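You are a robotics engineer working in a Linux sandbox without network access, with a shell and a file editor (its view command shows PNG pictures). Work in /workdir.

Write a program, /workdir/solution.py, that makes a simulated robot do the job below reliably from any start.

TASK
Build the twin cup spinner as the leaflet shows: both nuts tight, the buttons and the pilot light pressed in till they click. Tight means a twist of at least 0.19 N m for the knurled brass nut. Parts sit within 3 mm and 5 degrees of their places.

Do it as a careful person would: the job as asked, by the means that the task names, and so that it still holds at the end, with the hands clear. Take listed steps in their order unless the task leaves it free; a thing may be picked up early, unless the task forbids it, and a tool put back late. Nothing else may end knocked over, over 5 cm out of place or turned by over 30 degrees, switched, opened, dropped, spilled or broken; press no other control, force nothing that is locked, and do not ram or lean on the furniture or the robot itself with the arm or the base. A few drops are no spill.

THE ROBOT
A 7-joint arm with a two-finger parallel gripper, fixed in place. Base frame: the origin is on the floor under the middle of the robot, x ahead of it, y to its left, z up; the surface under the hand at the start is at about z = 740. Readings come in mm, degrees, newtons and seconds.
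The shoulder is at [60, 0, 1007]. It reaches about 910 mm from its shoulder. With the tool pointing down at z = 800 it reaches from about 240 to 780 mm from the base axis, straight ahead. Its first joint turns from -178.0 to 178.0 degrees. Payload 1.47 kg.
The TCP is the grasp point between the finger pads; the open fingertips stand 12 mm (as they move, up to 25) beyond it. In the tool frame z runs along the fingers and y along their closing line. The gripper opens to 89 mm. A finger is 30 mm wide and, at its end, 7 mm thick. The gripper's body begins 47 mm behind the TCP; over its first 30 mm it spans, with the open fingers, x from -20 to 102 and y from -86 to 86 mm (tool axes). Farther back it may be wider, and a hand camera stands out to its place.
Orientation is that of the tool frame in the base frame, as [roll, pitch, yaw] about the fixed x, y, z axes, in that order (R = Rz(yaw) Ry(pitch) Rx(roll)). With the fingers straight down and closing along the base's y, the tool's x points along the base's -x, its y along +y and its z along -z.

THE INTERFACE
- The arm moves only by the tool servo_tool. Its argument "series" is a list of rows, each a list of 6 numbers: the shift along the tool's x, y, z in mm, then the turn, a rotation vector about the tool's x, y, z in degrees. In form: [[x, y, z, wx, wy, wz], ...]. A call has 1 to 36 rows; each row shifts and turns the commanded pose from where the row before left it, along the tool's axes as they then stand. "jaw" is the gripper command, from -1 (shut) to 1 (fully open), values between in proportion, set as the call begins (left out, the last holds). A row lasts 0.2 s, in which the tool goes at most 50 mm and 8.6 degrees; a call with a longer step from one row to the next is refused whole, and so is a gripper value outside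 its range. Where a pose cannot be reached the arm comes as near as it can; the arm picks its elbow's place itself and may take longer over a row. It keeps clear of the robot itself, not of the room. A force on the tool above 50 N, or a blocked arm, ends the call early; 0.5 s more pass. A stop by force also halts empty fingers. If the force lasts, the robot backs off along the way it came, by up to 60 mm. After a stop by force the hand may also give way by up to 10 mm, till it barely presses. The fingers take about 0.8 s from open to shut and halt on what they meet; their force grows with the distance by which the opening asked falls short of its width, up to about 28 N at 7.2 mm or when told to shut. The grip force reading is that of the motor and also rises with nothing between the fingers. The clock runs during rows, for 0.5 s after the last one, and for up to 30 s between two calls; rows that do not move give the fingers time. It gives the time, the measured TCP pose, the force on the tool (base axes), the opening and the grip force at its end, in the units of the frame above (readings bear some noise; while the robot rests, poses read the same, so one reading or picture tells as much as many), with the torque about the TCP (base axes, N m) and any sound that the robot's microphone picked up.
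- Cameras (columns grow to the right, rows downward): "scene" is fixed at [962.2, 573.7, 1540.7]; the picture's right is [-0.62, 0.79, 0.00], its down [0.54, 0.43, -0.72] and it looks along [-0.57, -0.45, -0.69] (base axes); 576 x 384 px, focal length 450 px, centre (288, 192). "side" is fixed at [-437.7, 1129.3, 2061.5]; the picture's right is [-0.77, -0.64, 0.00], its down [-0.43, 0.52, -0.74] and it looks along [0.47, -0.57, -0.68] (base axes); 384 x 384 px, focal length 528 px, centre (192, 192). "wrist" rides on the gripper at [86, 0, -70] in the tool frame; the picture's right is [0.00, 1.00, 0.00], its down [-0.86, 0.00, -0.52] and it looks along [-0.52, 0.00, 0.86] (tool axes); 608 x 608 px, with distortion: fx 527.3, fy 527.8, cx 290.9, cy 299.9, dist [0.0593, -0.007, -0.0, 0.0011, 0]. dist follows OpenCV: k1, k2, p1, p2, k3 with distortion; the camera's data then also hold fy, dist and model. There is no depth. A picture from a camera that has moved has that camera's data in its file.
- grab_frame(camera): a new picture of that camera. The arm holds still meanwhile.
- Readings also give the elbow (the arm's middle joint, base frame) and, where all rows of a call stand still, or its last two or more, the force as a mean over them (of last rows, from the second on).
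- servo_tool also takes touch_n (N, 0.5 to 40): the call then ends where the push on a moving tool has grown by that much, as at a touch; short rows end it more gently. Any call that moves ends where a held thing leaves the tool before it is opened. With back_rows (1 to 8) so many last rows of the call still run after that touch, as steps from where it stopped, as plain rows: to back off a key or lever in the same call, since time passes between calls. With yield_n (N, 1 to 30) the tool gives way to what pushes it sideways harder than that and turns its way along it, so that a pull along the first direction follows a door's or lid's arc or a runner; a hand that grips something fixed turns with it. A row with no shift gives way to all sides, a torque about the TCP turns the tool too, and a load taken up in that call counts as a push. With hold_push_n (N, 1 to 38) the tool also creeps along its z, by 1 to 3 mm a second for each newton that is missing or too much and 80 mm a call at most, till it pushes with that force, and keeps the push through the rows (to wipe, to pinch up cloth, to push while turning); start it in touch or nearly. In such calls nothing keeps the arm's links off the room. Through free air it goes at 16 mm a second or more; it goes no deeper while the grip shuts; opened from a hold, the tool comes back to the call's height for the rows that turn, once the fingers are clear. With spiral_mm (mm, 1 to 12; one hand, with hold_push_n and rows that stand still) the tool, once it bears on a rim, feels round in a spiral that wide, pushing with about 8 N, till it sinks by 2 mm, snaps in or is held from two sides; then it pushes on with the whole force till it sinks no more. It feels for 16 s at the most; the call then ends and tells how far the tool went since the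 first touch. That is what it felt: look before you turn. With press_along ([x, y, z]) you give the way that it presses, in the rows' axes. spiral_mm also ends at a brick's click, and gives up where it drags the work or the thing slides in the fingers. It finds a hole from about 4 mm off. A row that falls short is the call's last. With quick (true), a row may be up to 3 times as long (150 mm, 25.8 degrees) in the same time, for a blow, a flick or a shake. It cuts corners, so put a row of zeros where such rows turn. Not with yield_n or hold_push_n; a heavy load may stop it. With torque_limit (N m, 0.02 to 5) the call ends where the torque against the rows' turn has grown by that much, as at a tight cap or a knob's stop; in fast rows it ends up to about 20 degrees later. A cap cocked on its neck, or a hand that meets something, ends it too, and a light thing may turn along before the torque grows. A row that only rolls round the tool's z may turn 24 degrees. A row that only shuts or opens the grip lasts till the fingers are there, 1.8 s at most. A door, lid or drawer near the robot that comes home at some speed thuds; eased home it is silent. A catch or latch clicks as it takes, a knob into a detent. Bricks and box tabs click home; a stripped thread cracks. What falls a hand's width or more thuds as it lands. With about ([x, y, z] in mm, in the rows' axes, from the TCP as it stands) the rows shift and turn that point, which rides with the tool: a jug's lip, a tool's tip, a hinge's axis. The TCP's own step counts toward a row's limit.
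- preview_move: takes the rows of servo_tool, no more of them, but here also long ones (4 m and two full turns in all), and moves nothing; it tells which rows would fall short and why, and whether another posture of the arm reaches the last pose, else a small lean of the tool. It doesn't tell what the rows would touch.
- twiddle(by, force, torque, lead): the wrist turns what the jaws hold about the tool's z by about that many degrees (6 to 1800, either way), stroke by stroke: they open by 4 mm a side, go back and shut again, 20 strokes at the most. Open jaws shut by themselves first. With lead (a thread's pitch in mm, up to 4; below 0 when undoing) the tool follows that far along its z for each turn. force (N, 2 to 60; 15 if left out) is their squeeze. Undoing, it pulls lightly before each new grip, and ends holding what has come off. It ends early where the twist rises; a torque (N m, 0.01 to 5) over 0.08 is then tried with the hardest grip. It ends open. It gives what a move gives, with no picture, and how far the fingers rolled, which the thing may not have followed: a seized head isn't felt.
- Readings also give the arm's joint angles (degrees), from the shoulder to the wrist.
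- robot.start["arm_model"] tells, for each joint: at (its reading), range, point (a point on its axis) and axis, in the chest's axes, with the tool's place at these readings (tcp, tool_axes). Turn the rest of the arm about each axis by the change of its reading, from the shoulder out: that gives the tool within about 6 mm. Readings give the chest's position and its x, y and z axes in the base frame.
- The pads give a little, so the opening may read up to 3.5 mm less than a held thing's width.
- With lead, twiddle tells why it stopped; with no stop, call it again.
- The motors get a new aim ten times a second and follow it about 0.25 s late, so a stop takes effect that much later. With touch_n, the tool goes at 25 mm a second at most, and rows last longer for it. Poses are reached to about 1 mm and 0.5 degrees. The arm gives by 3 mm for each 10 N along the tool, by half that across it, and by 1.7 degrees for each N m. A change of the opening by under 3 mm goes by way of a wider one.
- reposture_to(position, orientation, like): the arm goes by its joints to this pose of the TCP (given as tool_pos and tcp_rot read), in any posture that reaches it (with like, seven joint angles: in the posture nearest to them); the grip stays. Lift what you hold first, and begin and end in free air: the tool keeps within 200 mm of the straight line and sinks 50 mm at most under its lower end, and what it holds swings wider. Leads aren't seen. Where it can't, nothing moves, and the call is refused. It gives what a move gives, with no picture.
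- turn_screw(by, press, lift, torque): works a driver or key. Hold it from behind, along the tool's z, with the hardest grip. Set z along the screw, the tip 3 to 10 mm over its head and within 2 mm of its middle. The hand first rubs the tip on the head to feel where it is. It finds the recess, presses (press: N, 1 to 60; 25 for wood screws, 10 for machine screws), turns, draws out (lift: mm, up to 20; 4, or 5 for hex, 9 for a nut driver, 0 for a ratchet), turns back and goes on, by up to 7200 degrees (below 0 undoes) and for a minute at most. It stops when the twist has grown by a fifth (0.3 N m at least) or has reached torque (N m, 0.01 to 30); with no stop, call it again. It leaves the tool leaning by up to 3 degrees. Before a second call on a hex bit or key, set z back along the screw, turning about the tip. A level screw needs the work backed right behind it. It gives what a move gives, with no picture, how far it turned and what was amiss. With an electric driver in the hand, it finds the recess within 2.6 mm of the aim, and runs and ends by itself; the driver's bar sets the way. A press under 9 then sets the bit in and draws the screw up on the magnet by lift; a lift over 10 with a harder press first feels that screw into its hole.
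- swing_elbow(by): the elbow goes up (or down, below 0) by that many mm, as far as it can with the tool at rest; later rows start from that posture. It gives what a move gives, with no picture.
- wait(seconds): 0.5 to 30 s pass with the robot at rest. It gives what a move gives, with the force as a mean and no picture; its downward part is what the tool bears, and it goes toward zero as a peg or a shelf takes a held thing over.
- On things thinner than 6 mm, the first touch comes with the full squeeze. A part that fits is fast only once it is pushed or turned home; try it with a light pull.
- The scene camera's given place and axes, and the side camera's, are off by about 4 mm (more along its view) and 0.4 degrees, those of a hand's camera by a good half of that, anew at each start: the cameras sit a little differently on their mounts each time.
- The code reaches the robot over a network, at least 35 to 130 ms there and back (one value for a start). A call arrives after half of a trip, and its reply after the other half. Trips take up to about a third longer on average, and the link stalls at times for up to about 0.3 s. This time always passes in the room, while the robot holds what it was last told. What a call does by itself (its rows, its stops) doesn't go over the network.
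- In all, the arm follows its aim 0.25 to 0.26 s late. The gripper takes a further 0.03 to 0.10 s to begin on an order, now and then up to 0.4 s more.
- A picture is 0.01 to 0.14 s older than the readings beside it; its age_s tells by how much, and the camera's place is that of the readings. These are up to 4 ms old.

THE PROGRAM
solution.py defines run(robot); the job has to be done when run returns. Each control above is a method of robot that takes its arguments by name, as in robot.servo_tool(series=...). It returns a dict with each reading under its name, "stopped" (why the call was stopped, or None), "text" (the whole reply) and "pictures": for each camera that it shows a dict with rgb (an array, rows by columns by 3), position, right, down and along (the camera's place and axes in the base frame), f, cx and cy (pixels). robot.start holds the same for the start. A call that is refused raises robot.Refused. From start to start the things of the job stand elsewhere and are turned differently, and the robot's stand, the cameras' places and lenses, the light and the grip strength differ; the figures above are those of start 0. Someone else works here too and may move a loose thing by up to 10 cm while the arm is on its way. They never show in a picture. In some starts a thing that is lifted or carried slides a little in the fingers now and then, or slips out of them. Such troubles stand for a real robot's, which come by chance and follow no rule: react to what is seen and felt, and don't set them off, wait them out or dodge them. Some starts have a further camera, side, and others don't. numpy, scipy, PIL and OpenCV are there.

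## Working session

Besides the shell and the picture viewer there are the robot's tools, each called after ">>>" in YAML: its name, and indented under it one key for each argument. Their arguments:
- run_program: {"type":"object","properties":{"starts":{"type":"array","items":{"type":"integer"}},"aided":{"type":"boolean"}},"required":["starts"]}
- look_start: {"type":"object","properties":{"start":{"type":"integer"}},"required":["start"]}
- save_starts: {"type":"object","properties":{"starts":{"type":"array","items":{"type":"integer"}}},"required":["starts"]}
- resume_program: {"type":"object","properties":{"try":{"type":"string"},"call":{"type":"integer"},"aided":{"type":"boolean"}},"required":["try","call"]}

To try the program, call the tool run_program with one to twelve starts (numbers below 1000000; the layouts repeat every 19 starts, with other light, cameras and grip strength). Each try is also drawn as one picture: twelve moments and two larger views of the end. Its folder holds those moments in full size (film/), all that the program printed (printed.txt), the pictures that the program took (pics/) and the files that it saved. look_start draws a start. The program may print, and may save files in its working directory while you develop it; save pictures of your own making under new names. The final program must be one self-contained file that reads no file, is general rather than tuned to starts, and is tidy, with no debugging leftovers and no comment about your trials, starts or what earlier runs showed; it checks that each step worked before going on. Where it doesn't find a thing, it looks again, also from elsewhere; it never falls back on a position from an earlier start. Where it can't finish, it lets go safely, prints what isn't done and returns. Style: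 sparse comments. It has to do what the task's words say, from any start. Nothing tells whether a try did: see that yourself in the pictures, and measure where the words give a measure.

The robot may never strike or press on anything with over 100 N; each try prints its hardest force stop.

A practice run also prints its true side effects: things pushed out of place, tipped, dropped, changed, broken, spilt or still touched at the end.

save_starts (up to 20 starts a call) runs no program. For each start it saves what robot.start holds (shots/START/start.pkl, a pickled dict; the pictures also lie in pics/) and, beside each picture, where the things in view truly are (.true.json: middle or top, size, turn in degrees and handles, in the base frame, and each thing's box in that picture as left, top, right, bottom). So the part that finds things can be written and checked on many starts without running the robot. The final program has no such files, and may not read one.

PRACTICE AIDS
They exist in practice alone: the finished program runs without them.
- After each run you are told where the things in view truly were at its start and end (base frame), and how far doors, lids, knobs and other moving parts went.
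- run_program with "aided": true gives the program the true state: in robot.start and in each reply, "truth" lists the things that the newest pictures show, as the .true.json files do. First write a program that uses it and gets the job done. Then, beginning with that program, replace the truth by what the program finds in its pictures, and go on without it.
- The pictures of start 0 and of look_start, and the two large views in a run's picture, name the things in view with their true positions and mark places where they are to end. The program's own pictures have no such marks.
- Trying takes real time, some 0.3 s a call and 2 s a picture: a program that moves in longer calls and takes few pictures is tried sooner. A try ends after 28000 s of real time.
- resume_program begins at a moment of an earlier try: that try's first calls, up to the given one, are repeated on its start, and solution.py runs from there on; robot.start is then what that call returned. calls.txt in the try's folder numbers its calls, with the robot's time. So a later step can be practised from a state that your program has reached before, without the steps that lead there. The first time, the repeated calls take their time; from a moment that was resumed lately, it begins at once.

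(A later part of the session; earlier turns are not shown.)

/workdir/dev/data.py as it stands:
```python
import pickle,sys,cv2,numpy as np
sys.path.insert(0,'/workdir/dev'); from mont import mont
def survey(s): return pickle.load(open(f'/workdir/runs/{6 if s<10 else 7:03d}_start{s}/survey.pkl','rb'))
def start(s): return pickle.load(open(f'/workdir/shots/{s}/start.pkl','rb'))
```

```bash
cd /workdir && cat src/h_plan.py src/i_job.py
```

```text
# ---------------------------------------------------------------- planning

Move = collections.namedtuple("Move", "grip opening target final")


class Planner:
    """Chooses grips, viewpoints and ways over a relief."""

    def __init__(self, arm, relief):
        self.arm, self.relief = arm, relief
        self.tight, self.easy, self.near, self.wide = (relief.grown(margin) for margin in (1, 4, 8, 20))

    def jaws(self, T, width, least):
        """The cost of having the hand at a pose, and the widest opening that it has room for."""
        if self.near.room(apply(T, PALM_SWEPT)) > 4:
            for cost, relief, play in ((0, self.easy, 18), (4, self.easy, 10), (12, self.easy, 6),
                                       (20, self.tight, 10), (32, self.tight, 6)):
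                play = min(play, 88 - round(width))
                if relief.room(apply(T, swept(round(width), play))) > least:
                    return cost, width + play
        return np.inf, 0

    def rate(self, poses, widths, rise, least=0.8):
        """Costs (infinite where the hand cannot go) and openings for tool poses."""
        lean = np.degrees(np.arccos(np.clip(-poses[:, 2, 2], -1, 1)))
        slope = np.degrees(np.arcsin(np.clip(np.abs(poses[:, 2, 1]), 0, 1)))
        lowest = (poses[:, 2, 3] + fingertip(widths) * poses[:, 2, 2] - 15 * np.abs(poses[:, 2, 0])
                  - (widths / 2 + 7) * np.abs(poses[:, 2, 1]))
        costs, openings = np.full(len(poses), np.inf), np.zeros(len(poses))
        rows = np.flatnonzero((lean < 62) & (slope < 36) & (lowest > TABLE + least))
        if len(rows):
            q, reached = self.arm.solve(poses[rows])
            reached &= self.arm.solve(poses[rows] + pose(rise * Z) - np.eye(4), seed=q, spare=9)[1]
            reached &= self.wide.room(self.arm.underside(q)) > 10
            for i, joints in zip(rows[reached], np.degrees(q[reached])):
                cost, openings[i] = self.jaws(poses[i], widths[i], least)
                costs[i] = cost + 0.5 * lean[i] + 0.5 * slope[i] + abs(joints[6]) / 25 + max(0, 50 - joints[3]) / 3
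        return costs, openings

    def options(self, kind, T, grips, rise=110, least=0.8):
        """For each grip that suits a part at T: its cost, the opening, and the part's pose turned to match."""
        turned = np.array([T @ pose(R=S) for S in kind.turns])
        poses = np.array([turned @ grip.T for grip in grips.values()]).reshape(-1, 4, 4)
        widths = np.repeat([grip.width for grip in grips.values()], len(turned))
        costs, openings = (a.reshape(-1, len(turned)) for a in self.rate(poses, widths, rise, least))
        return {key: (row.min(), opening[row.argmin()], turned[row.argmin()])
                for key, row, opening in zip(grips, costs, openings) if row.min() < np.inf}

    def free_spots(self, radius):
        """Level places with room around them, well within reach."""
        z = self.relief.z[::5, ::5]
        spots = np.dstack([np.mgrid[0:z.shape[0], 0:z.shape[1]].transpose(1, 2, 0) * 5 + Relief.CORNER, z])
        level = (cv2.morphologyEx(z, cv2.MORPH_GRADIENT, np.ones((3, 3))) < 0.5) & (z < 1)
        level &= (np.abs(spots[..., 0] + 5) < 225) & (np.abs(spots[..., 1] - 30) < 620)
        room = 5 * cv2.distanceTransform(level.astype(np.uint8), cv2.DIST_L2, 5)
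        air = 5 * cv2.distanceTransform((z < 25).astype(np.uint8), cv2.DIST_L2, 5)
        reach = norm(apply(self.arm.camera.work, spots)[..., :2], axis=2)
        score = np.minimum(room, radius + 45) + 0.6 * np.minimum(air, 140) - 0.3 * np.abs(reach - 520)
        score[room < radius + 8] = -np.inf
        for _ in range(4):
            if score.max() > -np.inf:
                spot = spots.reshape(-1, 3)[score.argmax()]
                yield spot
                score[norm(spots - spot, axis=2) < 80] = -np.inf

    @staticmethod
    def usable(kind, up, grips):
        """The grips that suit a part lying on open ground with this side up."""
        ups = up @ kind.turns
        floor = (kind.shape.cloud @ up).min()

        def suits(grip):
            x, y, z, height = (ups @ grip.T[:3]).T
            return np.any((z < -0.48) & (np.abs(y) < 0.1) & (104 * np.minimum(x, 0) - 47 * z + height > floor + 5)
                          & (height + fingertip(grip.width) * z - 15 * np.abs(x) > floor + 0.3))
        return {key: grip for key, grip in grips.items() if suits(grip)}

    def staging(self, kind, up, grips, takes, onward):
        """A move to a free spot, with this side up, from where one of the onward grips takes the part."""
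        grips = {key: grips[key] for key in best([(-takes[key][0] - grips[key].cost, key) for key in grips], 10)}
        R = swing(up, Z)
        cloud = kind.shape.cloud @ R.T
        for spot in self.free_spots(norm(cloud[:, :2], axis=1).max()) if grips else ():
            moves = []
            for S in SAME if kind.round and abs(up[2]) > 0.9 else SPIN[::2]:
                puts = self.options(kind, pose(spot - cloud[:, 2].min() * Z, S @ R), grips, least=0.3)
                moves += best([(-cost, (-cost, (key, puts[key][2]))) for key in puts
                               for cost in [takes[key][0] + puts[key][0] + grips[key].cost]], 1)
            rated = []
            for score, (key, target) in sorted(moves, key=lambda row: -row[0]):
                if len(rated) < 4:
                    further = [cost + onward[k].cost for k, (cost, _, _) in self.options(kind, target, onward).items()]
                    rated += [(score - min(further), (key, target))] if further else []
            if rated:
                return best(rated, 1)[0]
        return None

    def transfer(self, kind, T, place=None):
        """The next move that brings a part nearer to its place, or else out of the way."""
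        def move(key, target, final):
            _, opening, turned = takes[key]
            return turned, Move(every[key], opening, target, final)

        every = dict(enumerate(kind.grips))
        takes = self.options(kind, T, every)
        at_hand, onward = {key: every[key] for key in takes}, every
        if place:
            fitting = {key: grip for key, grip in every.items() if kind is not nut or norm(grip.T[:2, 2:]) < 0.1}
            puts = self.options(kind, place.goal, fitting, place.entry + 45, least=0.3)
            both = [(-takes[key][0] - puts[key][0] - every[key].cost, key) for key in takes if key in puts]
            for key in best(both, 1):
                return move(key, puts[key][2], True)
            onward = {key: every[key] for key in puts}
        rests = list(kind.rests)
        while rests and onward and takes:
            nearer = [up for up in rests if self.usable(kind, up, onward)]
            for up in nearer:
                staged = self.staging(kind, up, self.usable(kind, up, at_hand), takes, self.usable(kind, up, onward))
                if staged:
                    return move(*staged, False)
            rests = [up for up in rests if not any(up is done for done in nearer)]
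            onward = {key: grip for up in nearer for key, grip in self.usable(kind, up, every).items()}
        return T, None

    def headroom(self, poses, q, load=None):
        hand = np.vstack([fingers(round(max(self.arm.width, 0))).edge[::2], PALM.cloud[::2], *([] if load is None else [load])])
        points = hand @ poses[:, :3, :3].transpose(0, 2, 1) + poses[:, None, :3, 3]
        return np.minimum(self.wide.room(points), self.wide.room(self.arm.underside(q)))

    def way(self, goal, load=None):
        """Poses over the start and the goal, and some between, that the joints can go through freely."""
        start = self.arm.aim
        low = min(start[2, 3], goal[2, 3])
        if load is None and norm((goal - start)[:2, 3]) > 200:
            low = max(low, 160)
        for height in low + np.array([0, 15, 30, 50, 70, 90, 110, 135, 160, 200, 250, 300]):
            ends = np.array([shifted(T, max(0, height - T[2, 3]) * Z) for T in (start, goal)])
            (a, b), reached = self.arm.solve(ends, seed=[self.arm.joints, self.arm.solve([goal], spare=5)[0][0]], spare=3)
            legs = 1 + int(np.degrees(abs(b[0] - a[0])) / 55)
            q = np.linspace(a, b, 1 + 24 * legs)
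            across = inv(self.arm.camera.work) @ self.arm.kinematics.forward(q)[0]
            if reached.all() and self.headroom(across, q, load).min() > 12:
                return [ends[0], *across[24:-1:24], ends[1]]
        raise Trouble("there is no free way")

    def viewpoint(self, target, distances, slants, earlier=(), radius=0):
        """A tool pose that shows the target, near the present one and from a side not yet seen."""
        mount, outward = self.arm.camera.mount, heading(target - inv(self.arm.camera.work)[:3, 3])
        rows = list(itertools.product(enumerate(distances), range(-150, 151, 30), (-14, 0, 15, 31, 48, 66)))
        poses = np.array([pose(target, turn(Z, outward + yaw) @ turn(Y, -pitch) @ FLIP)
                          @ pose(-mount[:3, 3] - distance * mount[:3, :3] @ (0, -0.1, 1)) for (_, distance), yaw, pitch in rows])
        q, reached = self.arm.solve(poses)
        eyes = (poses @ mount)[:, :3, 3]
        sights = unit(eyes - target)
        slant = np.degrees(np.arccos(sights[:, 2]))
        lines = target + sights[:, None] * np.arange(radius + 8, 160, 3)[:, None]
        cost = (np.array([12 * k for (k, _), _, _ in rows]) + np.degrees(np.abs(q - self.arm.joints)).max(1) / 8
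                + 1.5 * np.abs(slant - np.clip(slant, *slants)) + 80 * (self.near.room(lines) < 0))
        if earlier:
            cost -= [min(60, *(angle(sight, view.eye - target) for view in earlier))
                     + min(gap(T, view.tool)[1] for view in earlier) / 6 for sight, T in zip(sights, poses)]
        for i in np.flatnonzero(reached)[np.argsort(cost[reached])]:
            if self.headroom(poses[i:i + 1], q[i:i + 1])[0] > 25:
                return poses[i]
        raise Trouble("there is no place to look from")


# ---------------------------------------------------------------- the job

FIXTURES = [(PLATE, np.eye(4)), (FURNITURE, np.eye(4))]
SURVEY = [(-140, 0), (-140, -210), (-140, -420), (70, -420), (-40, -310), (70, -200),
          (70, 210), (150, 350), (70, 450), (-40, 520), (-140, 420), (-40, 320), (-140, 210)]


class Part:
    def __init__(self, kind):
        self.kind, self.T, self.built = kind, None, False


class Job:
    def __init__(self, robot):
        self.arm, self.places = Arm(robot), leaflet()
        self.parts = [Part(place.kind) for place in self.places]
        self.ground = Relief().plus(FIXTURES + [(RACKS, np.eye(4))])
        self.held = self.grasp = None

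    def things(self, but=None):
        return [(part.kind.shape, part.T) for part in self.parts
                if part.T is not None and part is not but and part is not self.held]

    def planner(self, but=None):
        relief = self.ground.plus(self.things(but))
        return Planner(self.arm, relief)

    def travel(self, goal, planner=None):
        load = apply(self.grasp, self.held.kind.shape.cloud[::2]) if self.held else None
        first, *rest = (planner or self.planner()).way(goal, load)
        self.arm.move(first, 35)
        for T in rest:
            self.arm.reposture(T)
        self.arm.move(goal, 30)

    def look(self, planner, target, *wishes):
        self.travel(planner.viewpoint(np.array(target, float), *wishes), planner)
        self.arm.open(88)
        return self.arm.picture()

    # -------------------------------------------------------- finding things

    def find_plate(self):
        arm, camera = self.arm, self.arm.camera
        plate = Kind("plate", PLATE, SAME, [Z], [])
        arm.move(shifted(arm.aim, max(0, 1130 - arm.aim[2, 3]) * Z), 30)
        first = heading(arm.measured[:3, 3])
        for side in (0, -30, 30, -60, 60, -15, 15, -45, 45, -90, 90):
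            camera.work = pose(R=turn(Z, first + side)) @ pose((560, 0, 740 - TABLE))
            try:
                arm.reposture(pose((-38, 0, 370), turn(Y, -31) @ FLIP))
            except Trouble:
                continue
            view = arm.picture()
            fits = [fit(PLATE, T, [view], (9, 9, 9, 0.01, 0.01, 4), (10, 6, 3))
                    for T in Search(plate, [view], [], None).by_top(view, Z)]
            for T in best([(agreement(PLATE, T, [view]), T) for T in fits], 1):
                LOG("plate", side, agreement(PLATE, T, [view]), view.shows(apply(T, PLATE.edge)).mean())
                if agreement(PLATE, T, [view]) > 0.35 and view.shows(apply(T, PLATE.edge)).mean() > 0.6:
                    camera.work = camera.work @ T
                    return view
        raise Trouble("the plate was not found")

    def calibrate(self, views, overhead):
        """Finds the work frame and the camera's mount from the plate, seen from all sides."""
        camera = self.arm.camera
        for y, distance in ((0, 400), (90, 300), (-40, 300), (90, 300), (-40, 300), (90, 300), (0, 340)):
            views.append(self.look(overhead, (0, y, 20), (distance, distance + 50), (25, 45), views))
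        camera.work = camera.work @ fit(PLATE, np.eye(4), views, (8, 8, 8, 0.01, 0.01, 2), (16, 10, 5, 3), mount_slack=(4, 0.6))
        board = np.array([(x, y, 0.0) for x in range(-190, -115, 5) for y in range(-400, 400, 5)])
        logs = np.log(4 + np.vstack([view.colours(view.project(board))[view.shows(board)] for view in views]))
        wood = np.exp(np.median(logs - logs[:, 1:2], 0) + np.median(logs[:, 1])) - 4
        camera.gain = (WOOD / wood).astype(np.float32)

    def survey(self):
        camera = self.arm.camera
        overhead = Planner(self.arm, Relief(np.maximum(self.ground.z, 110)))
        close = [self.find_plate()]
        self.calibrate(close, overhead)
        views = [self.look(overhead, (x, y, 0), (400, 360), (0, 7)) for x, y in SURVEY]
        self.spot(views)
        camera.work = camera.work @ fit(PLATE, np.eye(4), close + views, (2, 2, 2, 0.01, 0.01, 1), (3, 2, 2),
                                        self.things(), mount_slack=(2, 0.3))

    def spot(self, views):
        """Seeks all parts whose places are not known."""
        for kind in (hood, foam_arm, pan, roller, tube, post, button, pilot, motor, nut):
            lost = [part for part in self.parts if part.kind is kind and part.T is None]
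            if lost:
                found = Search(kind, views, FIXTURES + self.things(), self.ground.plus(self.things())).run(len(lost))
                LOG("spot", kind.name, [(round(score, 2), T[:3, 3].round().tolist()) for score, T in found])
                for part, (score, T) in zip(lost, found):
                    if score > 0.25:
                        part.T = T

    def seek(self, part, near):
        """Looks again for a part, first where it was and then everywhere."""
        part.T = None
        overhead = Planner(self.arm, Relief(np.maximum(self.planner().relief.z, 110)))
        if near is not None:
            target = near * (1, 1, 0)
            views = [self.look(overhead, target, (380, 340), (0, 7))]
            for _ in range(2):
                views.append(self.look(overhead, target, (380, 340), (18, 26), views))
            self.spot(views)
        if part.T is None:
            self.spot([self.look(overhead, (x, y, 0), (380, 340), (10, 22)) for x, y in SURVEY])
        if part.T is None:
            raise Trouble(f"a {part.kind.name} was not found")

    def identify(self, part, views):
        """The part's pose in close pictures, how well it is borne out, and by how much it beats its lookalikes."""
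        kind, others = part.kind, FIXTURES + self.things(part)
        search = Search(kind, views, others, self.ground.plus(self.things(part)))
        return search.settle(part.T)

    def inspect(self, part):
        kind = part.kind
        for _ in range(3):
            if part.T is None:
                self.seek(part, None)
            planner, target = self.planner(), part.T[:3, 3]
            distances = 175 + 1.3 * kind.shape.radius + np.array([0, 45, 100])
            views = [self.look(planner, target, distances + 30, (10, 24), (), kind.shape.radius)]
            for count in range(2, 6):
                views.append(self.look(planner, target, distances, (38, 52), views, kind.shape.radius))
                T, score, lead = self.identify(part, views)
                LOG("inspect", kind.name, count, SHOW(T), score, lead, views=views, T=T, T0=part.T, others=self.things(part))
                if score < 0.25 or lead > 0.06:
                    break
            if score >= 0.25:
                part.T = T
                return views
            self.seek(part, target)
        raise Trouble(f"a {kind.name} could not be made out")

    # -------------------------------------------------------- handling

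    def take(self, part, move, views):
        arm, shape, others = self.arm, part.kind.shape, FIXTURES + self.things(part)
        arm.open(move.opening)
        self.travel(part.T @ move.grip.T @ pose(-STANDOFF * Z))
        view = arm.picture()
        T = fit(shape, part.T, [view] + views, (1, 1, 1, 0.2, 0.2, 2), (5, 2), others)
        LOG("pregrasp", SHOW(inv(part.T) @ T), agreement(shape, T, [view], others, 4), views=[view], T=T)
        if agreement(shape, T, [view], others, 4) < 0.15:
            raise Trouble(f"the {part.kind.name} has moved")
        part.T, goal = T, T @ move.grip.T
        if arm.touch(goal, 6, 5) and gap(arm.tool, goal)[0] > 1.5:
            raise Trouble(f"the fingers met something beside the {part.kind.name}")
        arm.open(0)
        LOG("closed", arm.width, move.grip.width, SHOW(inv(goal) @ arm.tool), arm.reading["ft_force"])
        if not -4.5 < arm.width - move.grip.width < 2:
            arm.open(move.opening)
            raise Trouble(f"the fingers missed the {part.kind.name}")
        self.held, self.grasp = part, inv(move.grip.T)
        self.grasp = shifted(self.grasp, (inv(arm.tool) @ goal)[:3, 3] * (1, 0, 1))
        arm.move(shifted(arm.aim, 25 * Z), 6)
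        self.check_grasp()

    def check_grasp(self):
        """Sees how the part sits in the fingers."""
        view, shape = self.arm.picture(), self.held.kind.shape
        tool = view.tool
        T = fit(shape, tool @ self.grasp, [view], (1, 0.3, 1, 0.5, 2, 0.5), (12, 6, 3), axes=tool[:3, :3])
        LOG("inhand", SHOW(inv(tool) @ T @ inv(self.grasp)), (inv(tool) @ T - self.grasp)[:3, 3], agreement(shape, T, [view], reach=3),
            self.arm.reading["ft_force"], self.arm.reading["ft_torque"], views=[view], T=T, T0=tool @ self.grasp)
        self.grasp = inv(tool) @ T

    def bring(self, target, width, entry):
        """Carries the part over its target; returns the tool pose that sets it there and the opening to let go."""
        arm, kind = self.arm, self.held.kind
        self.travel(shifted(target @ inv(self.grasp), (entry + 15) * Z))
        self.check_grasp()
        tool = target @ inv(self.grasp)
        opening = self.planner().jaws(tool, width, -1)[1] or width + 6
        arm.touch(shifted(tool, (entry + 3) * Z), 5, 4)
        arm.home_in(shifted(tool, (entry + 3) * Z), self.grasp[:3, 3])
        return tool, opening

    def let_go(self, opening):
        arm, part = self.arm, self.held
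        part.T, self.held = arm.tool @ self.grasp, None
        arm.open(opening)
        arm.move(arm.aim @ pose(-STANDOFF * Z), 10)

    def lower(self, tool, entry):
        """Lowers the part till it bears on something; returns how far it is over its seat."""
        arm = self.arm
        if entry < 30 or not arm.touch(shifted(tool, 22 * Z), 5, 2.5):
            arm.touch(shifted(tool, -5 * Z), 6)
        LOG("lower", (arm.tool - tool)[:3, 3], arm.reading["ft_force"], arm.reading["stopped"] is not None)
        return arm.tool[2, 3] - tool[2, 3]

    def insert(self, part, move, place):
        arm = self.arm
        tool, opening = self.bring(move.target, move.grip.width, place.entry)
        arm.heard = ""
        high = self.lower(tool, place.entry)
        if part.kind is nut:
            arm.feel("servo_tool", series=[[0.0] * 6] * 5, hold_push_n=6)
            LOG("nut", (arm.tool - tool)[:3, 3])
            for _ in range(6):
                arm.feel("twiddle", by=1800, torque=0.3, lead=1)
                LOG("twiddle", (arm.tool - tool)[:3, 3], TEXT(arm.reading))
                if arm.tool[2, 3] - tool[2, 3] < 1.5:
                    break
        elif part.kind in (button, pilot):
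            arm.feel("servo_tool", series=[[0.0] * 6] * 10, hold_push_n=20, spiral_mm=2,
                     press_along=(-arm.tool[2, :3]).tolist())
            LOG("press", (arm.tool - tool)[:3, 3], TEXT(arm.reading))
        elif high > 2.5:
            arm.feel("servo_tool", series=[[0.0] * 6] * 10, hold_push_n=6, spiral_mm=3,
                     press_along=(-arm.tool[2, :3]).tolist())
            LOG("spiral", (arm.tool - tool)[:3, 3], TEXT(arm.reading))
        self.let_go(opening)
        view = arm.picture()
        others = FIXTURES + self.things(part)
        part.T = fit(part.kind.shape, move.target, [view], (2, 2, 0.5, 1, 1, 3), (8, 4, 2), others)
        LOG("placed", part.kind.name, (part.T - place.T)[:3, 3], part.kind.apart(part.T, place.T), agreement(part.kind.shape, part.T, [view], others, 3),
            views=[view], T=part.T)
        part.built, place.part = True, part

    def set_down(self, move):
        tool, opening = self.bring(move.target, move.grip.width, 2)
        self.lower(tool, 2)
        self.let_go(opening)

    def build(self, place):
        part = min((part for part in self.parts if part.kind is place.kind and not part.built),
                   key=lambda part: 1e4 if part.T is None else gap(part.T, place.T)[0])
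        for _ in range(4):
            views = self.inspect(part)
            part.T, move = self.planner(part).transfer(part.kind, part.T, place)
            if move is None:
                raise Trouble(f"there is no way to take the {part.kind.name}")
            LOG("plan", move.final, SHOW(part.T @ move.grip.T), SHOW(move.target @ move.grip.T), move.grip.width, move.opening)
            self.take(part, move, views)
            if move.final:
                return self.insert(part, move, place)
            self.set_down(move)

    def run(self):
        self.survey()
        for place in self.places:
            try:
                self.build(place)
            except Trouble as trouble:
                LOG("TROUBLE", trouble)
                if self.held:
                    raise
                self.arm.move(shifted(self.arm.aim, 40 * Z))


def run(robot):
    Job(robot).run()
```

```bash
cd /workdir && cat build.py dev/hook.py dev/lg.py dev/h.py; ls dev runs
```

```text
"""build.py final | dev [stop=N] [skip=a,b] [resume=RUN:i]"""
import sys,glob,re,pickle,ast
src=''.join(open(f).read() for f in sorted(glob.glob('/workdir/src/*.py')))
o=dict(a.split('=') for a in sys.argv[2:])
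if sys.argv[1]=='final':
    lines=src.split('\n')
    for n in ast.walk(ast.parse(src)):
        if isinstance(n,ast.Expr) and isinstance(n.value,ast.Call) and getattr(n.value.func,'id','')=='LOG':
            for i in range(n.lineno-1,n.end_lineno): lines[i]=None
    src='\n'.join(l for l in lines if l is not None)
else:
    R=None
    if 'resume' in o:
        r,i=o['resume'].split(':'); d=pickle.load(open(glob.glob(f'/workdir/runs/{r}/log.pkl')[0],'rb')); R=d['snap'][int(i)]; R['arm_model']=d['start']['arm_model']; print('resume call',R['call'])
    src+=f"\n\nSTOP_AT={o.get('stop',99)}\nSKIP=[{o.get('skip','')}]\nRESUME={R!r}\n"+open('/workdir/dev/hook.py').read()
    if 'extra' in o: src+=open(o['extra']).read()
compile(src,'s','exec'); open('/workdir/solution.py','w').write(src); print(len(src.split('\n')),'lines')


# ---- dev hook
import pickle, time, traceback, os
np.set_printoptions(precision=2, suppress=True, linewidth=200)
_EV, _VIEWS, _ST = [], [], dict(n=0, t0=time.time())
def SHOW(T): return np.r_[T[:3, 3], Rotation.from_matrix(T[:3, :3]).as_euler('xyz', degrees=True)].round(1)
def TEXT(r): return ' | '.join(l for l in r['text'].split('\n') if l.split(':')[0] not in ('time', 'tool_pos', 'tcp_rot', 'grasp_force', 'joint angles', 'elbow', 'chest position', 'chest axes'))
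_SH = {id(v): k for k, v in list(globals().items()) if isinstance(v, Shape)}
def LOG(*a, **k):
    if 'views' in k: k['views'] = [v.id for v in k['views']]
    if 'others' in k: k['others'] = [(_SH[id(s)], T) for s, T in k['others']]
    if k: k['kind'] = _ST.get('kind'); _EV.append((a[0], k))
    _ST['out'].write(' '.join([f"[{_ST['n']}|{time.time()-_ST['t0']:.0f}s]"] + [f'{x:.2f}' if isinstance(x, float) else str(np.array(x)) if isinstance(x, tuple) else str(x) for x in a] + [str(k.get('views', ''))]).replace('np.float64', '') + '\n')
_vi = View.__init__
def _vinit(self, picture, camera, hand, width):
    _vi(self, picture, camera, hand, width); self.id = len(_VIEWS)
    _VIEWS.append(dict(pic={**picture, 'rgb': cv2.imencode('.png', picture['rgb'], [cv2.IMWRITE_PNG_COMPRESSION, 1])[1]}, hand=hand, width=width))
View.__init__ = _vinit
class _Proxy:
    def __init__(s, r): s.r = r; s.start = r.start; s.Refused = r.Refused
    def __getattr__(s, n):
        f = getattr(s.r, n)
        def g(**k):
            _ST['n'] += 1; r = f(**k)
            if 'sound' in r['text'] or 'microphone' in r['text'] or (r.get('stopped') and 'as was asked' not in r['stopped']): LOG('  !!', n, TEXT(r))
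            return r
        return g
_build = Job.build
def _b(self, place):
    _ST['kind'] = place.kind.name; _ST['job'] = self; i = self.places.index(place)
    LOG('==== place', i, place.kind.name, 'robot time', self.arm.reading['time'], self.arm.reading['joint angles'])
    _ST.setdefault('snap', {})[i] = dict(call=_ST['n'], i=i, cam={k: v.tolist() for k, v in self.arm.camera.__dict__.items()}, commanded=self.arm.commanded.tolist(), opening=float(self.arm.opening),
        parts=[(None if p.T is None else p.T.tolist(), p.built) for p in self.parts], places=[None if p.part is None else self.parts.index(p.part) for p in self.places])
    if i >= STOP_AT: raise SystemExit
    if i in SKIP: return
    return _build(self, place)
Job.build = _b
_survey = Job.survey
def _s(self):
    _ST['job'] = self
    if not RESUME: return _survey(self)
    for k, v in RESUME['cam'].items(): setattr(self.arm.camera, k, np.array(v, np.float32 if k == 'gain' else float))
    self.arm.commanded = np.array(RESUME['commanded']); self.arm.opening = RESUME['opening']; _ST['n'] = RESUME['call']
    for p, (T, b) in zip(self.parts, RESUME['parts']): p.T, p.built = None if T is None else np.array(T), b
    for p, i in zip(self.places, RESUME['places']): p.part = None if i is None else self.parts[i]
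    SKIP.extend(range(RESUME['i']))
Job.survey = _s
_run = run
def run(robot):
    _ST['out'] = open('log.txt', 'w', buffering=1); _ST['t0'] = time.time()
    if RESUME and 'arm_model' not in robot.start: robot.start['arm_model'] = RESUME['arm_model']
    if RESUME and not robot.start.get('pictures', {}).get('wrist'): robot.start['pictures'] = dict(wrist=dict(position=[0, 0, 0], down=[0, 1, 0], along=[0, 0, 1]))
    try: _run(_Proxy(robot))
    except SystemExit: pass
    except BaseException: LOG(traceback.format_exc()); print(traceback.format_exc()[-300:])
    job = _ST.get('job')
    pickle.dump(dict(ev=_EV, views=_VIEWS, cam=job.arm.camera.__dict__, snap=_ST.get('snap'), start={k: v for k, v in robot.start.items() if k != 'pictures'}), open('log.pkl', 'wb'))
import sys,re
pat=sys.argv[2] if len(sys.argv)>2 else '.'
n=int(sys.argv[3]) if len(sys.argv)>3 else 170
for l in open(f'/workdir/runs/{sys.argv[1]}/log.txt'):
    if re.search(pat,l):
        l=re.sub(r'joints allow[^|]*\|?|; the commanded pose.*one|ft_force: [^|]*\||ft_torque: [^|]*\|','',l); l=re.sub(r'\s+',' ',l).replace('[ ','[').replace('. ',' ').replace('the tool went since the first touch','went')
        print(l[:n])
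import time,glob,os
exec(open('/workdir/dev/data.py').read())
for f in sorted(glob.glob('/workdir/src/*.py')): exec(compile(open(f).read(),f,'exec'))
np.set_printoptions(precision=2,suppress=True,linewidth=160)
def toolpose(r): return pose(r['tool_pos'],Rotation.from_euler('xyz',r['tcp_rot'],degrees=True).as_matrix())
def show(T): return np.r_[T[:3,3],Rotation.from_matrix(T[:3,:3]).as_euler('xyz',degrees=True)].round(2)
def load(s,cal=True):
    st=start(s); d=survey(s); cam=Camera(st['pictures']['wrist'],toolpose(st)); cam.work=d['W']@pose([-10,0,752])
    vs=[View(v['pic'],cam,pose(v['p'],v['R']),88.5) for v in d['views']]
    f=f'/workdir/dev/cal/{s}.pkl'
    if cal and os.path.exists(f): cam.__dict__.update(pickle.load(open(f,'rb')))
    return cam,vs,d
def overlay(items,v,size=450,full=False,pad=12):
    uvs=[v.project(apply(T,sh.outline(apply(inv(T),v.eye),1/v.focal[0])[0])) for sh,T in items]
    uv=np.vstack(uvs); uv=uv[((uv>0)&(uv<607)).all(1)]
    if full or len(uv)<2: c=np.array([304,304.]); h=304
    else: c=(uv.min(0)+uv.max(0))/2; h=(uv.max(0)-uv.min(0)).max()/2+pad
    k=size/2/h
    im=cv2.warpAffine((255*(v.rgb[:,:,::-1]/255)**.75).astype(np.uint8),np.array([[k,0,k*(h-c[0])],[0,k,k*(h-c[1])]]),(size,size),flags=cv2.INTER_CUBIC)
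    for u in (uv-c+h)*k: cv2.circle(im,tuple((u*16).astype(int)),14,(255,255,0),-1,cv2.LINE_AA,4)
    return im
dev:
base.py
cal
data.py
ed.py
h.py
hook.py
k.py
lg.py
measure.py
mont.py
mount0.npy
old_see.py
survey_prog.py
t1.py
t2.py
t3.py
t4.py
t5.py
tri.py
x1.py

runs:
002_start0
003_start0
004_start0
005_start0
006_start0
006_start1
006_start2
006_start3
006_start4
006_start5
006_start6
006_start7
006_start8
006_start9
007_start10
007_start11
007_start12
007_start13
007_start14
007_start15
007_start16
007_start17
007_start18
008_start9
009_start0
010_start0
010_start12
010_start9
```

```bash
cd /workdir && python3 dev/lg.py 010_start0 . 150 | cut -c1-150 | head -150
```

```text
[4|6s] plate 0 0.88 0.90 
[65|64s] spot hood [((0.67), [58.0, 448.0, 46.0])] 
[65|66s] spot foam arm [((0.74), [15.0, -286.0, 29.0]), ((0.72), [95.0, -286.0, 30.0])] 
[65|67s] spot drip pan [((0.73), [-164.0, -396.0, 7.0]), ((0.7), [-190.0, -232.0, 6.0]), ((0.21), [-186.0, -234.0, 36.0])] 
[65|74s] spot roller [((0.54), [-55.0, -315.0, 13.0]), ((0.52), [-55.0, -255.0, 14.0]), ((0.52), [-55.0, -195.0, 13.0]), ((0.52), [-55.0, -375.0, 14.0
[65|77s] spot spacer tube [((0.86), [-80.0, 380.0, 47.0]), ((0.85), [-80.0, 320.0, 47.0]), ((0.3), [-183.0, -424.0, 61.0])] 
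[65|91s] spot roller post [((0.6), [-160.0, 20.0, 23.0]), ((0.38), [166.0, 98.0, 35.0]), ((0.33), [35.0, 129.0, 69.0])] 
[65|94s] spot button [((0.79), [-35.0, 330.0, 11.0]), ((0.79), [8.0, 307.0, 11.0])] 
[65|95s] spot pilot light [((0.73), [-195.0, 205.0, 11.0])] 
[65|101s] spot motor [((0.51), [-152.0, 468.0, 14.0]), ((0.49), [-185.0, 384.0, 24.0])] 
[65|117s] spot nut [((0.81), [157.0, 256.0, -5.0]), ((0.41), [-148.0, 260.0, 6.0]), ((0.19), [-121.0, 464.0, 42.0])] 
[65|119s] ==== place 0 motor robot time 69.50 [17.6, 6.9, 3.0, 96.4, 20.8, 99.5, -136.9] 
[71|144s] inspect motor 2 [-184.1 384 25.4 -0 0 -65.9] 0.46 0.24 [21, 22] 
[71|145s] plan True [-185.3 386.7 58.5 -180 -15 114.1] [42 107 95 180 -15 90.] 46 64.00 
[75|149s] pregrasp [0.1 -0.2 0.4 -0 0.2 -0.2] 0.35 [23] 
[77|153s] closed 46.00 46 [-0.6 0.5 -0.4 0.1 -0.1 -0.2] [-0.1, -0.1, 0.5] 
[80|157s] inhand [-1.6 -0.3 0.3 -0.1 0.9 0.1] [-1.09 -0.3 0.48] 0.43 [-0.7, -0.4, -1.6] [0.0, -0.03, 0.0] [24] 
[85|166s] inhand [-1 0 1.5 0.2 -0.7 -0.1] [-1.35 -0.04 1.34] 0.49 [0.0, 0.2, -1.3] [0.02, -0.02, -0.02] [25] 
[90|174s] lower [-0.13 -0.35 7.22] [0.3, -1.1, -1.9] True 
[91|206s] spiral [-1.54 -1.35 -2.48] mean force: [-0.31, -0.45, 3.84] | width: 46.0 | went: [-1.3, -0.7, -0.1] 
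[95|213s] placed motor [-0.41 -0.08 -0.35] [0.55 0.59] 0.54 [26] 
[95|213s] ==== place 1 motor robot time 154.60 [10.6, 6.7, 1.4, 123.9, 20.7, 47.3, -91.7] 
[103|221s] inspect motor 2 [-152 467.6 14.3 0 0 -179.7] 0.44 0.11 [27, 28] 
[103|222s] plan True [-153.3 467.6 43.8 -180 30 -179.7] [-42 102.7 91.5 180 30 -90 ] 46 64.00 
[108|228s] pregrasp [0.1 0.2 -0.2 0 0 0.8] 0.76 [29] 
[110|231s] closed 45.90 46 [-0.4 -0 -0 0 0.1 0 ] [0.9, 0.5, 0.3] 
[113|236s] inhand [-0.1 -0.3 0.2 -0.1 0.3 -0.3] [0.03 -0.37 0.11] 0.82 [-0.7, 0.2, -2.2] [0.01, 0.04, -0.01] [30] 
[119|249s] inhand [-0.1 -0.1 -0.1 -0 0.3 0.1] [0.09 -0.06 -0.21] 0.58 [0.0, 0.0, -1.2] [-0.05, 0.03, -0.03] [31] 
[129|265s] lower [0.11 1 -0.16] [-0.2, 0.7, 1.0] True 
[133|270s] placed motor [0.09 1.21 -0.84] [1.48 0.66] 0.55 [32] 
[133|270s] ==== place 2 spacer tube robot time 209.80 [6.5, -5.7, -1.4, 141.2, 41.7, 49.7, 66.2] 
[141|279s] inspect spacer tube 2 [-80.1 320 47.6 -0 0 11.1] 0.64 1.00 [33, 34] 
[141|281s] plan True [-80.1 320 96.6 180 0 41.1] [84 124 102.1 180 0 15 ] 14 32.00 
[145|288s] pregrasp [-0.1 0.1 -0.4 0.1 -0.1 -0 ] 0.78 [35] 
[147|292s] closed 14.00 14 [-0.1 0.6 0.8 -0.2 -0 -0.1] [0.6, 0.0, -0.1] 
[150|296s] inhand [-0.1 -0.2 0 0.3 -0 0 ] [-0.14 -0.4 0 ] 0.75 [0.5, 0.0, -0.7] [0.0, 0.02, 0.0] [36] 
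[154|302s] inhand [-0.2 -0.2 0.2 -0.1 0.1 0 ] [-0.09 -0.1 0.19] 0.81 [0.6, -0.1, -0.6] [-0.02, -0.02, 0.0] [37] 
[164|323s] lower [0.22 0.17 -0.06] [-0.3, 0.6, 0.8] True 
[168|327s] placed spacer tube [-0.09 0.21 0.15] [0.28 0.09] 0.77 [38] 
[168|327s] ==== place 3 spacer tube robot time 268.90 [18.6, 17.6, 0.1, 105.2, 0.1, 57.5, 3.6] 
[176|336s] inspect spacer tube 2 [-79.4 380.4 47.1 0 -0 9.2] 0.71 1.00 [39, 40] 
[176|339s] plan True [-79.4 380.4 96.2 -180 -0 54.2] [-84 124 102.1 180 0 -0 ] 14 32.00 
[180|344s] pregrasp [0.2 -0.2 0.3 -0 0.1 0 ] 0.75 [41] 
[182|347s] closed 13.30 14 [0.4 0.4 0 0.1 0.1 0.1] [-0.1, 0.7, 0.4] 
[185|351s] inhand [-0.2 -0.2 -0.1 0.2 -0.3 0 ] [-0.46 -0.41 -0.11] 0.76 [-0.3, 0.1, -0.8] [-0.01, -0.02, -0.01] [42] 
[189|357s] inhand [-0.1 -0.1 0 -0 -0.1 -0 ] [-0.15 -0.05 0.04] 0.72 [0.3, -0.4, -0.7] [0.0, 0.0, 0.0] [43] 
[199|383s] lower [0.37 -0.3 0.38] [0.0, 0.2, -0.1] True 
[203|388s] placed spacer tube [-0.05 -0.33 -0 ] [0.33 0.26] 0.81 [44] 
[203|388s] ==== place 4 hood robot time 328.90 [25.6, -11.3, 1.0, 140.1, -0.1, 50.8, 26.6] 
[211|395s] inspect hood 2 [57.9 448.1 45.9 -5.1 -2 -21.5] 0.64 0.06 [45, 46] 
[211|397s] plan True [57.1 450.3 89.8 178 -9.9 68.8] [-2.1 124 98.9 180 -15 0 ] 53 71.00 
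[215|403s] pregrasp [-0.1 -0.3 0.1 -0 -0.2 0 ] 0.87 [47] 
[217|407s] closed 52.70 53 [0.8 0 -0.5 0.1 0.1 0.1] [-0.9, -0.5, 0.6] 
[220|411s] inhand [-0.2 -0.4 0.1 -0.3 0 -0.2] [-0.14 -0.15 0.1 ] 0.70 [0.5, -0.2, -0.9] [-0.01, 0.05, -0.01] [48] 
[223|415s] inhand [0 0 -0.1 0 -0.1 -0 ] [-0.1 0.02 -0.15] 0.65 [-0.4, 0.2, -0.6] [0.01, 0.01, 0.01] [49] 
[227|428s] lower [1.85 0.61 19.01] [-0.3, 0.7, -0.1] True 
[228|437s] !! servo_tool mean force: [-0.18, 0.18, 2.27] | width: 52.7 | went: [-2.7, -0.6, -19.2] | stopped in row 10: it sank and bears again, or is
[228|437s] spiral [-0.76 0.21 -0.19] mean force: [-0.18, 0.18, 2.27] | width: 52.7 | went: [-2.7, -0.6, -19.2] | stopped in row 10: it sank and bears 
[232|442s] placed hood [-0.23 0.17 -0.17] [0.33 0.56] 0.76 [50] 
[232|442s] ==== place 5 nut robot time 381.20 [26.1, -6.8, -1.6, 141.1, -12.5, 32.0, 34.9] 
[240|450s] inspect nut 2 [156.8 256 -4.5 -0 0 -0 ] 0.69 0.50 [51, 52] 
[240|451s] plan True [156.8 256 17 -180 -0 180 ] [84 124 132.5 180 0 15 ] 25.20 35.20 
[245|456s] pregrasp [0 -0.1 0 -0 -0 0 ] 0.72 [53] 
[247|461s] closed 25.00 25.20 [0.2 0.1 -0.6 -0.1 -0.1 0 ] [1.1, 0.4, -0.1] 
[250|465s] inhand [-0.6 -0.3 0.4 -0 0 0 ] [-0.58 -0.27 0.37] 0.72 [0.2, -0.3, -0.4] [0.0, 0.04, 0.02] [54] 
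[254|473s] inhand [-0.4 -0.1 0.4 -0 -0.1 0 ] [-0.39 -0.1 0.43] 0.60 [0.1, 0.8, -1.5] [-0.05, 0.0, 0.04] [55] 
[261|484s] lower [-0.53 0.25 5.73] [-0.3, -0.1, -0.3] True 
[262|488s] nut [-0.43 0.25 5.73] 
[263|565s] twiddle [-1.33 -0.25 3.33] mean force: [-0.26, 0.13, -0.01] | width: 38.3 | fingers rolled: 1060.0 | strokes: 7 
[264|647s] twiddle [-1.03 -0.15 0.73] mean force: [-0.14, -0.1, 0.09] | width: 38.3 | fingers rolled: 900.0 | strokes: 6 
[268|652s] placed nut [0.72 -0.01 0.02] [0.72 0.33] 0.49 [56] 
[268|652s] ==== place 6 nut robot time 547.10 [31.4, 16.1, -14.1, 102.1, 4.0, 62.8, 161.1] 
[276|662s] inspect nut 2 [-147.7 260.3 7.6 0 0 1 ] 0.70 0.23 [57, 58] 
[276|663s] plan True [-147.7 260.3 29.1 -180 -0 76 ] [-84 124 132.5 180 0 30 ] 25.20 43.20 
[280|668s] pregrasp [0 -0.1 -0 -0 -0 0 ] 0.71 [59] 
[282|673s] closed 24.80 25.20 [-0.1 -0.4 0.4 -0.2 -0 -0.1] [0.8, 0.1, 0.5] 
[285|677s] inhand [-0.5 -0.2 0.4 -0 -0.2 0 ] [-0.53 -0.22 0.36] 0.65 [0.6, 0.3, -0.6] [0.01, 0.01, 0.0] [60] 
[290|684s] inhand [-0.2 -0.1 0.3 0 -0.3 0 ] [-0.3 -0.12 0.28] 0.58 [0.7, 0.3, -0.5] [0.01, 0.04, 0.0] [61] 
[297|696s] lower [-0.42 -0.11 6.08] [0.0, -0.3, 0.3] True 
[298|700s] nut [-0.42 -0.11 6.08] 
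[299|832s] twiddle [-0.12 0.49 3.68] mean force: [0.06, 0.05, -0.6] | width: 37.5 | fingers rolled: 1060.0 | strokes: 7 
[300|953s] twiddle [-0.62 -0.21 1.98] mean force: [0.1, -0.12, 0.06] | width: 37.5 | fingers rolled: 900.0 | strokes: 6 
[301|1044s] !! twiddle mean force: [0.06, 0.23, 0.03] | width: 37.5 | fingers rolled: 229.0 | strokes: 5 | stopped: the twist at the wrist rose to the
[301|1044s] twiddle [0.28 0.79 1.28] mean force: [0.06, 0.23, 0.03] | width: 37.5 | fingers rolled: 229.0 | strokes: 5 | stopped: the twist at the wri
[305|1050s] placed nut [0.13 0.47 -0.02] [0.49 0.25] 0.43 [62] 
[305|1050s] ==== place 7 pilot light robot time 755.60 [16.0, -13.7, 10.4, 136.4, 2.7, 57.2, -14.3] 
[312|1059s] inspect pilot light 2 [-194.6 204.9 11.4 0 -0 -12.4] 0.66 1.00 [63, 64] 
[312|1061s] plan True [-194.6 204.9 33.9 180 -0 47.6] [-0.3 124 129.6 180 0 15 ] 17 35.00 
[316|1068s] pregrasp [0.1 -0.2 0 0 0 0 ] 0.71 [65] 
[318|1072s] closed 17.10 17 [-0 0.1 0.3 0.2 -0 -0 ] [-0.7, -0.6, 0.3] 
[321|1077s] inhand [0.1 -0.3 0.1 -0.1 -1.2 -0 ] [-0.32 -0.28 0.14] 0.65 [-0.5, -0.6, 0.6] [-0.02, -0.03, 0.01] [66] 
[326|1086s] inhand [-0.1 -0.1 0.4 -0 -0.5 -0 ] [-0.31 -0.08 0.35] 0.60 [0.5, -0.9, -0.3] [-0.01, 0.02, 0.01] [67] 
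[335|1104s] lower [0.03 0.29 1.17] [-1.1, -0.8, 1.7] True 
[336|1112s] !! servo_tool mean force: [-3.27, -1.31, 10.11] | width: 17.1 | went: [-0.1, -0.3, -1.0] | heard: snap | stopped in row 10: it sank and be
[336|1112s] press [0.23 0.19 -0.13] mean force: [-3.27, -1.31, 10.11] | width: 17.1 | went: [-0.1, -0.3, -1.0] | heard: snap | stopped in row 10: it s
[340|1117s] placed pilot light [0.24 0.14 -0.17] [0.32 0.19] 0.68 [68] 
[340|1117s] ==== place 8 button robot time 806.30 [30.2, 0.4, -8.1, 122.9, -0.1, 55.7, 7.1] 
[347|1126s] inspect button 2 [7.5 306.6 11.5 -3.8 7.1 6.1] 0.70 1.00 [69, 70] 
[347|1128s] plan True [10 308.3 33.3 -179.7 8 36.4] [37.7 123.7 129.7 180 0 15 ] 21 39.00 
[351|1133s] pregrasp [-0.1 -0 -0.3 0.1 0 0.3] 0.79 [71] 
[353|1137s] closed 21.60 21 [-0.6 0.2 -0 -0.1 -0 -0.1] [1.0, -0.1, -0.1] 
[356|1141s] inhand [-0.4 -0.3 -0.3 -0 2.4 0 ] [0.52 -0.32 -0.36] 0.66 [-0.7, 0.1, 0.3] [-0.02, 0.03, 0.01] [72] 
[361|1148s] inhand [-0.4 0 -0 -0 1.5 0 ] [0.12 0.03 -0.07] 0.57 [-0.3, 0.0, 0.1] [0.0, -0.03, 0.01] [73] 
[367|1161s] lower [0.15 0.28 1.42] [-0.4, 0.0, 2.3] True 
[368|1245s] press [-0.15 -0.32 0.72] mean force: [-1.56, -1.83, 7.75] | width: 21.6 | went: [-0.5, -0.6, -0.4] 
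[372|1253s] placed button [-0.44 -0.25 0.41] [0.65 0.58] 0.83 [74] 
[372|1253s] ==== place 9 button robot time 868.60 [19.2, 10.8, 0.9, 109.6, 0.5, 63.6, 5.0] 
[380|1260s] inspect button 2 [-34.7 329.8 11.5 -0 0 1.6] 0.66 1.00 [75, 76] 
[380|1263s] plan True [-34.7 329.8 33.6 180 0 46.6] [-38.3 124.4 129.7 180 0 30 ] 21 39.00 
[384|1269s] pregrasp [-0.2 -0.2 -0.3 0 0 0 ] 0.74 [77] 
[386|1274s] closed 21.80 21 [-0.2 0.1 0.5 -0.1 0.1 0.1] [-0.5, 0.7, 0.4] 
[389|1278s] inhand [0.5 -0.3 -0.3 -0.1 -1.7 -0 ] [-0.17 -0.25 -0.33] 0.67 [-1.1, -0.1, -0.8] [0.02, 0.0, 0.0] [78] 
[394|1285s] inhand [0.6 -0.1 -0.2 -0.1 -1.2 -0 ] [0.17 -0.11 -0.21] 0.58 [0.4, 0.6, -0.4] [-0.02, 0.02, 0.01] [79] 
[401|1298s] lower [0.63 0.64 1.62] [-0.3, -0.2, 1.8] True 
[402|1329s] !! servo_tool mean force: [-0.42, -1.48, 7.73] | width: 21.8 | went: [-0.8, 0.0, 0.5] | stopped in row 10: it sank and bears again, or is 
[402|1329s] press [-0.07 0.64 1.52] mean force: [-0.42, -1.48, 7.73] | width: 21.8 | went: [-0.8, 0.0, 0.5] | stopped in row 10: it sank and bears aga
[406|1334s] placed button [-0.55 0.65 0.4 ] [0.95 0.85] 0.73 [80] 
[406|1334s] ==== place 10 roller post robot time 922.10 [29.3, -8.9, -5.2, 133.7, -0.9, 51.4, -5.1] 
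[413|1343s] inspect roller post 2 [164.6 88.7 39.3 101.3 7 -175.8] 0.30 0.97 [81, 82] 
[413|1343s] TROUBLE there is no way to take the roller post 
[414|1344s] ==== place 11 roller post robot time 934.60 [7.2, 20.3, -0.7, 96.0, 15.2, 58.8, 106.5] 
[420|1351s] inspect roller post 2 [-159.8 20.1 23.3 -0 0 89.8] 0.67 0.12 [83, 84] 
[420|1351s] plan True [-159.8 20.1 45 -180 -0 -90.2] [-42 -12 50.8 180 0 -90 ] 42 60.00 
[424|1357s] pregrasp [0.2 -0.2 0.1 0 0 -0 ] 0.69 [85] 
[426|1363s] closed 42.00 42 [-0.1 0.3 0.1 -0 0 0 ] [-0.3, -0.4, 0.5] 
[429|1367s] inhand [-0.1 -0.3 0.6 -0 -0.7 -0.1] [-0.33 -0.32 0.61] 0.80 [-0.8, 0.1, -0.6] [-0.02, 0.01, 0.03] [86] 
[432|1371s] inhand [-0.2 -0 0.1 -0 0.3 -0.1] [-0.07 -0.04 0.12] 0.79 [0.5, -0.8, -0.2] [-0.03, 0.01, -0.01] [87] 
[434|1389s] lower [0.33 0.4 -0.34] [0.9, 1.0, 0.6] True 
[438|1395s] placed roller post [0.31 -0.01 -0.37] [0.48 0.27] 0.90 [88] 
[438|1395s] ==== place 12 roller robot time 973.20 [6.9, -4.9, -1.1, 143.1, -0.6, 41.7, 96.4] 
[445|1403s] inspect roller 2 [-54.8 -194.8 14.1 179.4 -90 -88.6] 0.48 1.00 [89, 90] 
[445|1404s] Traceback (most recent call last): 
 File "solution.py", line 1532, in run 
 try: _run(_Proxy(robot)) 
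 ~~~~^^^^^^^^^^^^^^^ 
 File "solution.py", line 1473, in run 
 Job(robot).run() 
 ~~~~~~~~~~~~~~^^ 
 File "solution.py", line 1464, in run 
 self.build(place) 
 ~~~~~~~~~~^^^^^^^ 
 File "solution.py", line 1515, in _b 
 return _build(self, place) 
 File "solution.py", line 1451, in build 
 part.T, move = self.planner(part).transfer(part.kind, part.T, place) 
 ~~~~~~~~~~~~~~~~~~~~~~~~~~~^^^^^^^^^^^^^^^^^^^^^^^^^^ 
 File "solution.py", line 1159, in transfer 
 puts = self.options(kind, place.goal, fitting, place.entry + 45, least=0.3) 
 ^^^^^^^^^^ 
 File "solution.py", line 652, in goal 
```

View /workdir/start0/pics/000_scene.png

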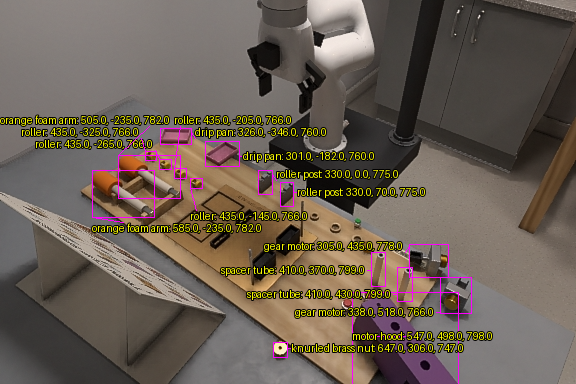

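```bash
cd /workdir && python3 dev/lg.py 010_start12 . 170 | head -50; grep -n "twist at the wrist" runs/010_start0/log.txt | head -1 | cut -c1-500
```

```text
[4|7s] plate 0 0.92 0.58 
[7|11s] plate -30 0.02 0.60 
[10|15s] plate 30 0.87 0.98 
[70|77s] spot hood [((0.62), [19.0, 239.0, 48.0])] 
[70|79s] spot foam arm [((0.75), [15.0, -285.0, 30.0]), ((0.7), [95.0, -285.0, 30.0])] 
[70|82s] spot drip pan [((0.68), [-162.0, -392.0, 7.0]), ((0.67), [-170.0, -208.0, 6.0])] 
[70|95s] spot roller [((0.59), [-54.0, -315.0, 14.0]), ((0.58), [-54.0, -375.0, 14.0]), ((0.52), [-55.0, -255.0, 15.0]), ((0.49), [-55.0, -194.0, 16.0]), ((0.31), [167.0,
[70|98s] spot spacer tube [((0.83), [-81.0, 380.0, 47.0]), ((0.8), [-81.0, 320.0, 47.0]), ((0.39), [-160.0, -51.0, 48.0])] 
[70|103s] spot roller post [((0.6), [-160.0, -50.0, 23.0]), ((0.5), [-160.0, 20.0, 23.0]), ((0.31), [-187.0, 343.0, 23.0])] 
[70|105s] spot button [((0.9), [-155.0, -94.0, 12.0]), ((0.89), [-195.0, 96.0, 11.0])] 
[70|105s] spot pilot light [((0.76), [-177.0, 263.0, 10.0])] 
[70|128s] spot motor [((0.58), [-87.0, 455.0, 13.0]), ((0.51), [-36.0, -16.0, 55.0]), ((0.4), [-135.0, 358.0, 26.0])] 
[70|130s] spot nut [((0.82), [4.0, 404.0, 7.0]), ((0.78), [167.0, 317.0, -6.0])] 
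[70|131s] ==== place 0 motor robot time 79.20 [53.3, -31.5, -0.9, 142.3, 24.0, 45.6, -48.4] 
[76|165s] inspect motor 2 [-35.8 -9.8 55.6 -85.2 -85.6 175.4] 0.24 1.01 [23, 24] 
[85|181s] spot motor [((0.69), [-134.0, 371.0, 22.0]), ((0.08), [-13.0, 89.0, 74.0])] 
[91|194s] inspect motor 2 [-131.5 358.3 25.6 0 -0 97.4] 0.54 0.15 [28, 29] 
[91|195s] plan True [-147.5 342.1 68.7 180 -0 -172.6] [60 118 105.1 180 0 0 ] 20 38.00 
[95|202s] pregrasp [0.2 0.1 0.1 0.1 -0.2 -0 ] 0.59 [30] 
[97|207s] closed 20.20 20 [-0.2 0.3 -0.4 -0.1 -0.2 -0 ] [-0.2, 0.2, 2.5] 
[100|211s] inhand [-0.8 0.1 -0.1 -0.5 -0.4 0.6] [-1.25 0.29 -0.37] 0.53 [-0.5, 0.2, -0.8] [-0.01, 0.0, 0.0] [31] 
[105|224s] inhand [-0.2 0.1 -0 -0.1 0.3 0.2] [-0 0.15 0.07] 0.63 [0.1, 0.2, -1.1] [0.03, 0.03, 0.03] [32] 
[111|234s] lower [-0.62 0.91 9.26] [-1.3, 1.0, -1.2] True 
[112|269s] spiral [-1.54 0.98 -0.54] mean force: [0.92, -0.29, 4.2] | width: 19.9 | went: [-0.7, -0.9, -0.1] 
[116|277s] placed motor [-0.34 0.9 -0.41] [1.05 1.4 ] 0.75 [33] 
[116|277s] ==== place 1 motor robot time 210.00 [49.4, 42.3, 1.7, 66.7, -0.7, 71.6, 5.1] 
[124|288s] inspect motor 2 [-86.6 455.2 13.3 0 -0 174.5] 0.55 0.20 [34, 35] 
[124|288s] plan True [-88 455.3 42.8 -180 30 174.5] [-42 102.7 91.5 180 30 -90 ] 46 64.00 
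[129|295s] pregrasp [0 -0.1 -0.3 0 -0.3 0.1] 0.82 [36] 
[131|299s] closed 46.30 46 [0.5 0.6 -0.2 0.1 0 0 ] [-1.6, 0.6, 1.4] 
[134|304s] inhand [-0.8 -0.1 -0.3 -0.1 0.3 0 ] [-0.66 -0.03 -0.36] 0.84 [-0.5, 0.2, -1.6] [-0.04, 0.03, -0.03] [37] 
[135|306s] !! servo_tool width: 0.1 | heard: thud | stopped in row 7: the held thing left the tool 
[135|306s] TROUBLE stopped in row 7: the held thing left the tool 
[135|306s] Traceback (most recent call last): 
 File "solution.py", line 1532, in run 
 try: _run(_Proxy(robot)) 
 ~~~~^^^^^^^^^^^^^^^ 
 File "solution.py", line 1473, in run 
 Job(robot).run() 
 ~~~~~~~~~~~~~~^^ 
 File "solution.py", line 1464, in run 
 self.build(place) 
 ~~~~~~~~~~^^^^^^^ 
 File "solution.py", line 1515, in _b 
 return _build(self, place) 
 File "solution.py", line 1457, in build 
 return self.insert(part, move, place) 
 ~~~~~~~~~~~^^^^^^^^^^^^^^^^^^^ 
 File "solution.py", line 1414, in insert 
 tool, opening = self.bring(move.target, move.grip.width, place.entry) 
83:[301|1044s]   !! twiddle ft_force: [0.4, 0.7, 0.0] | mean force: [0.06, 0.23, 0.03] | ft_torque: [-0.01, 0.0, -0.05] | width: 37.5 | fingers rolled: 229.0 | strokes: 5 | stopped: the twist at the wrist rose to the torque asked for 
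```

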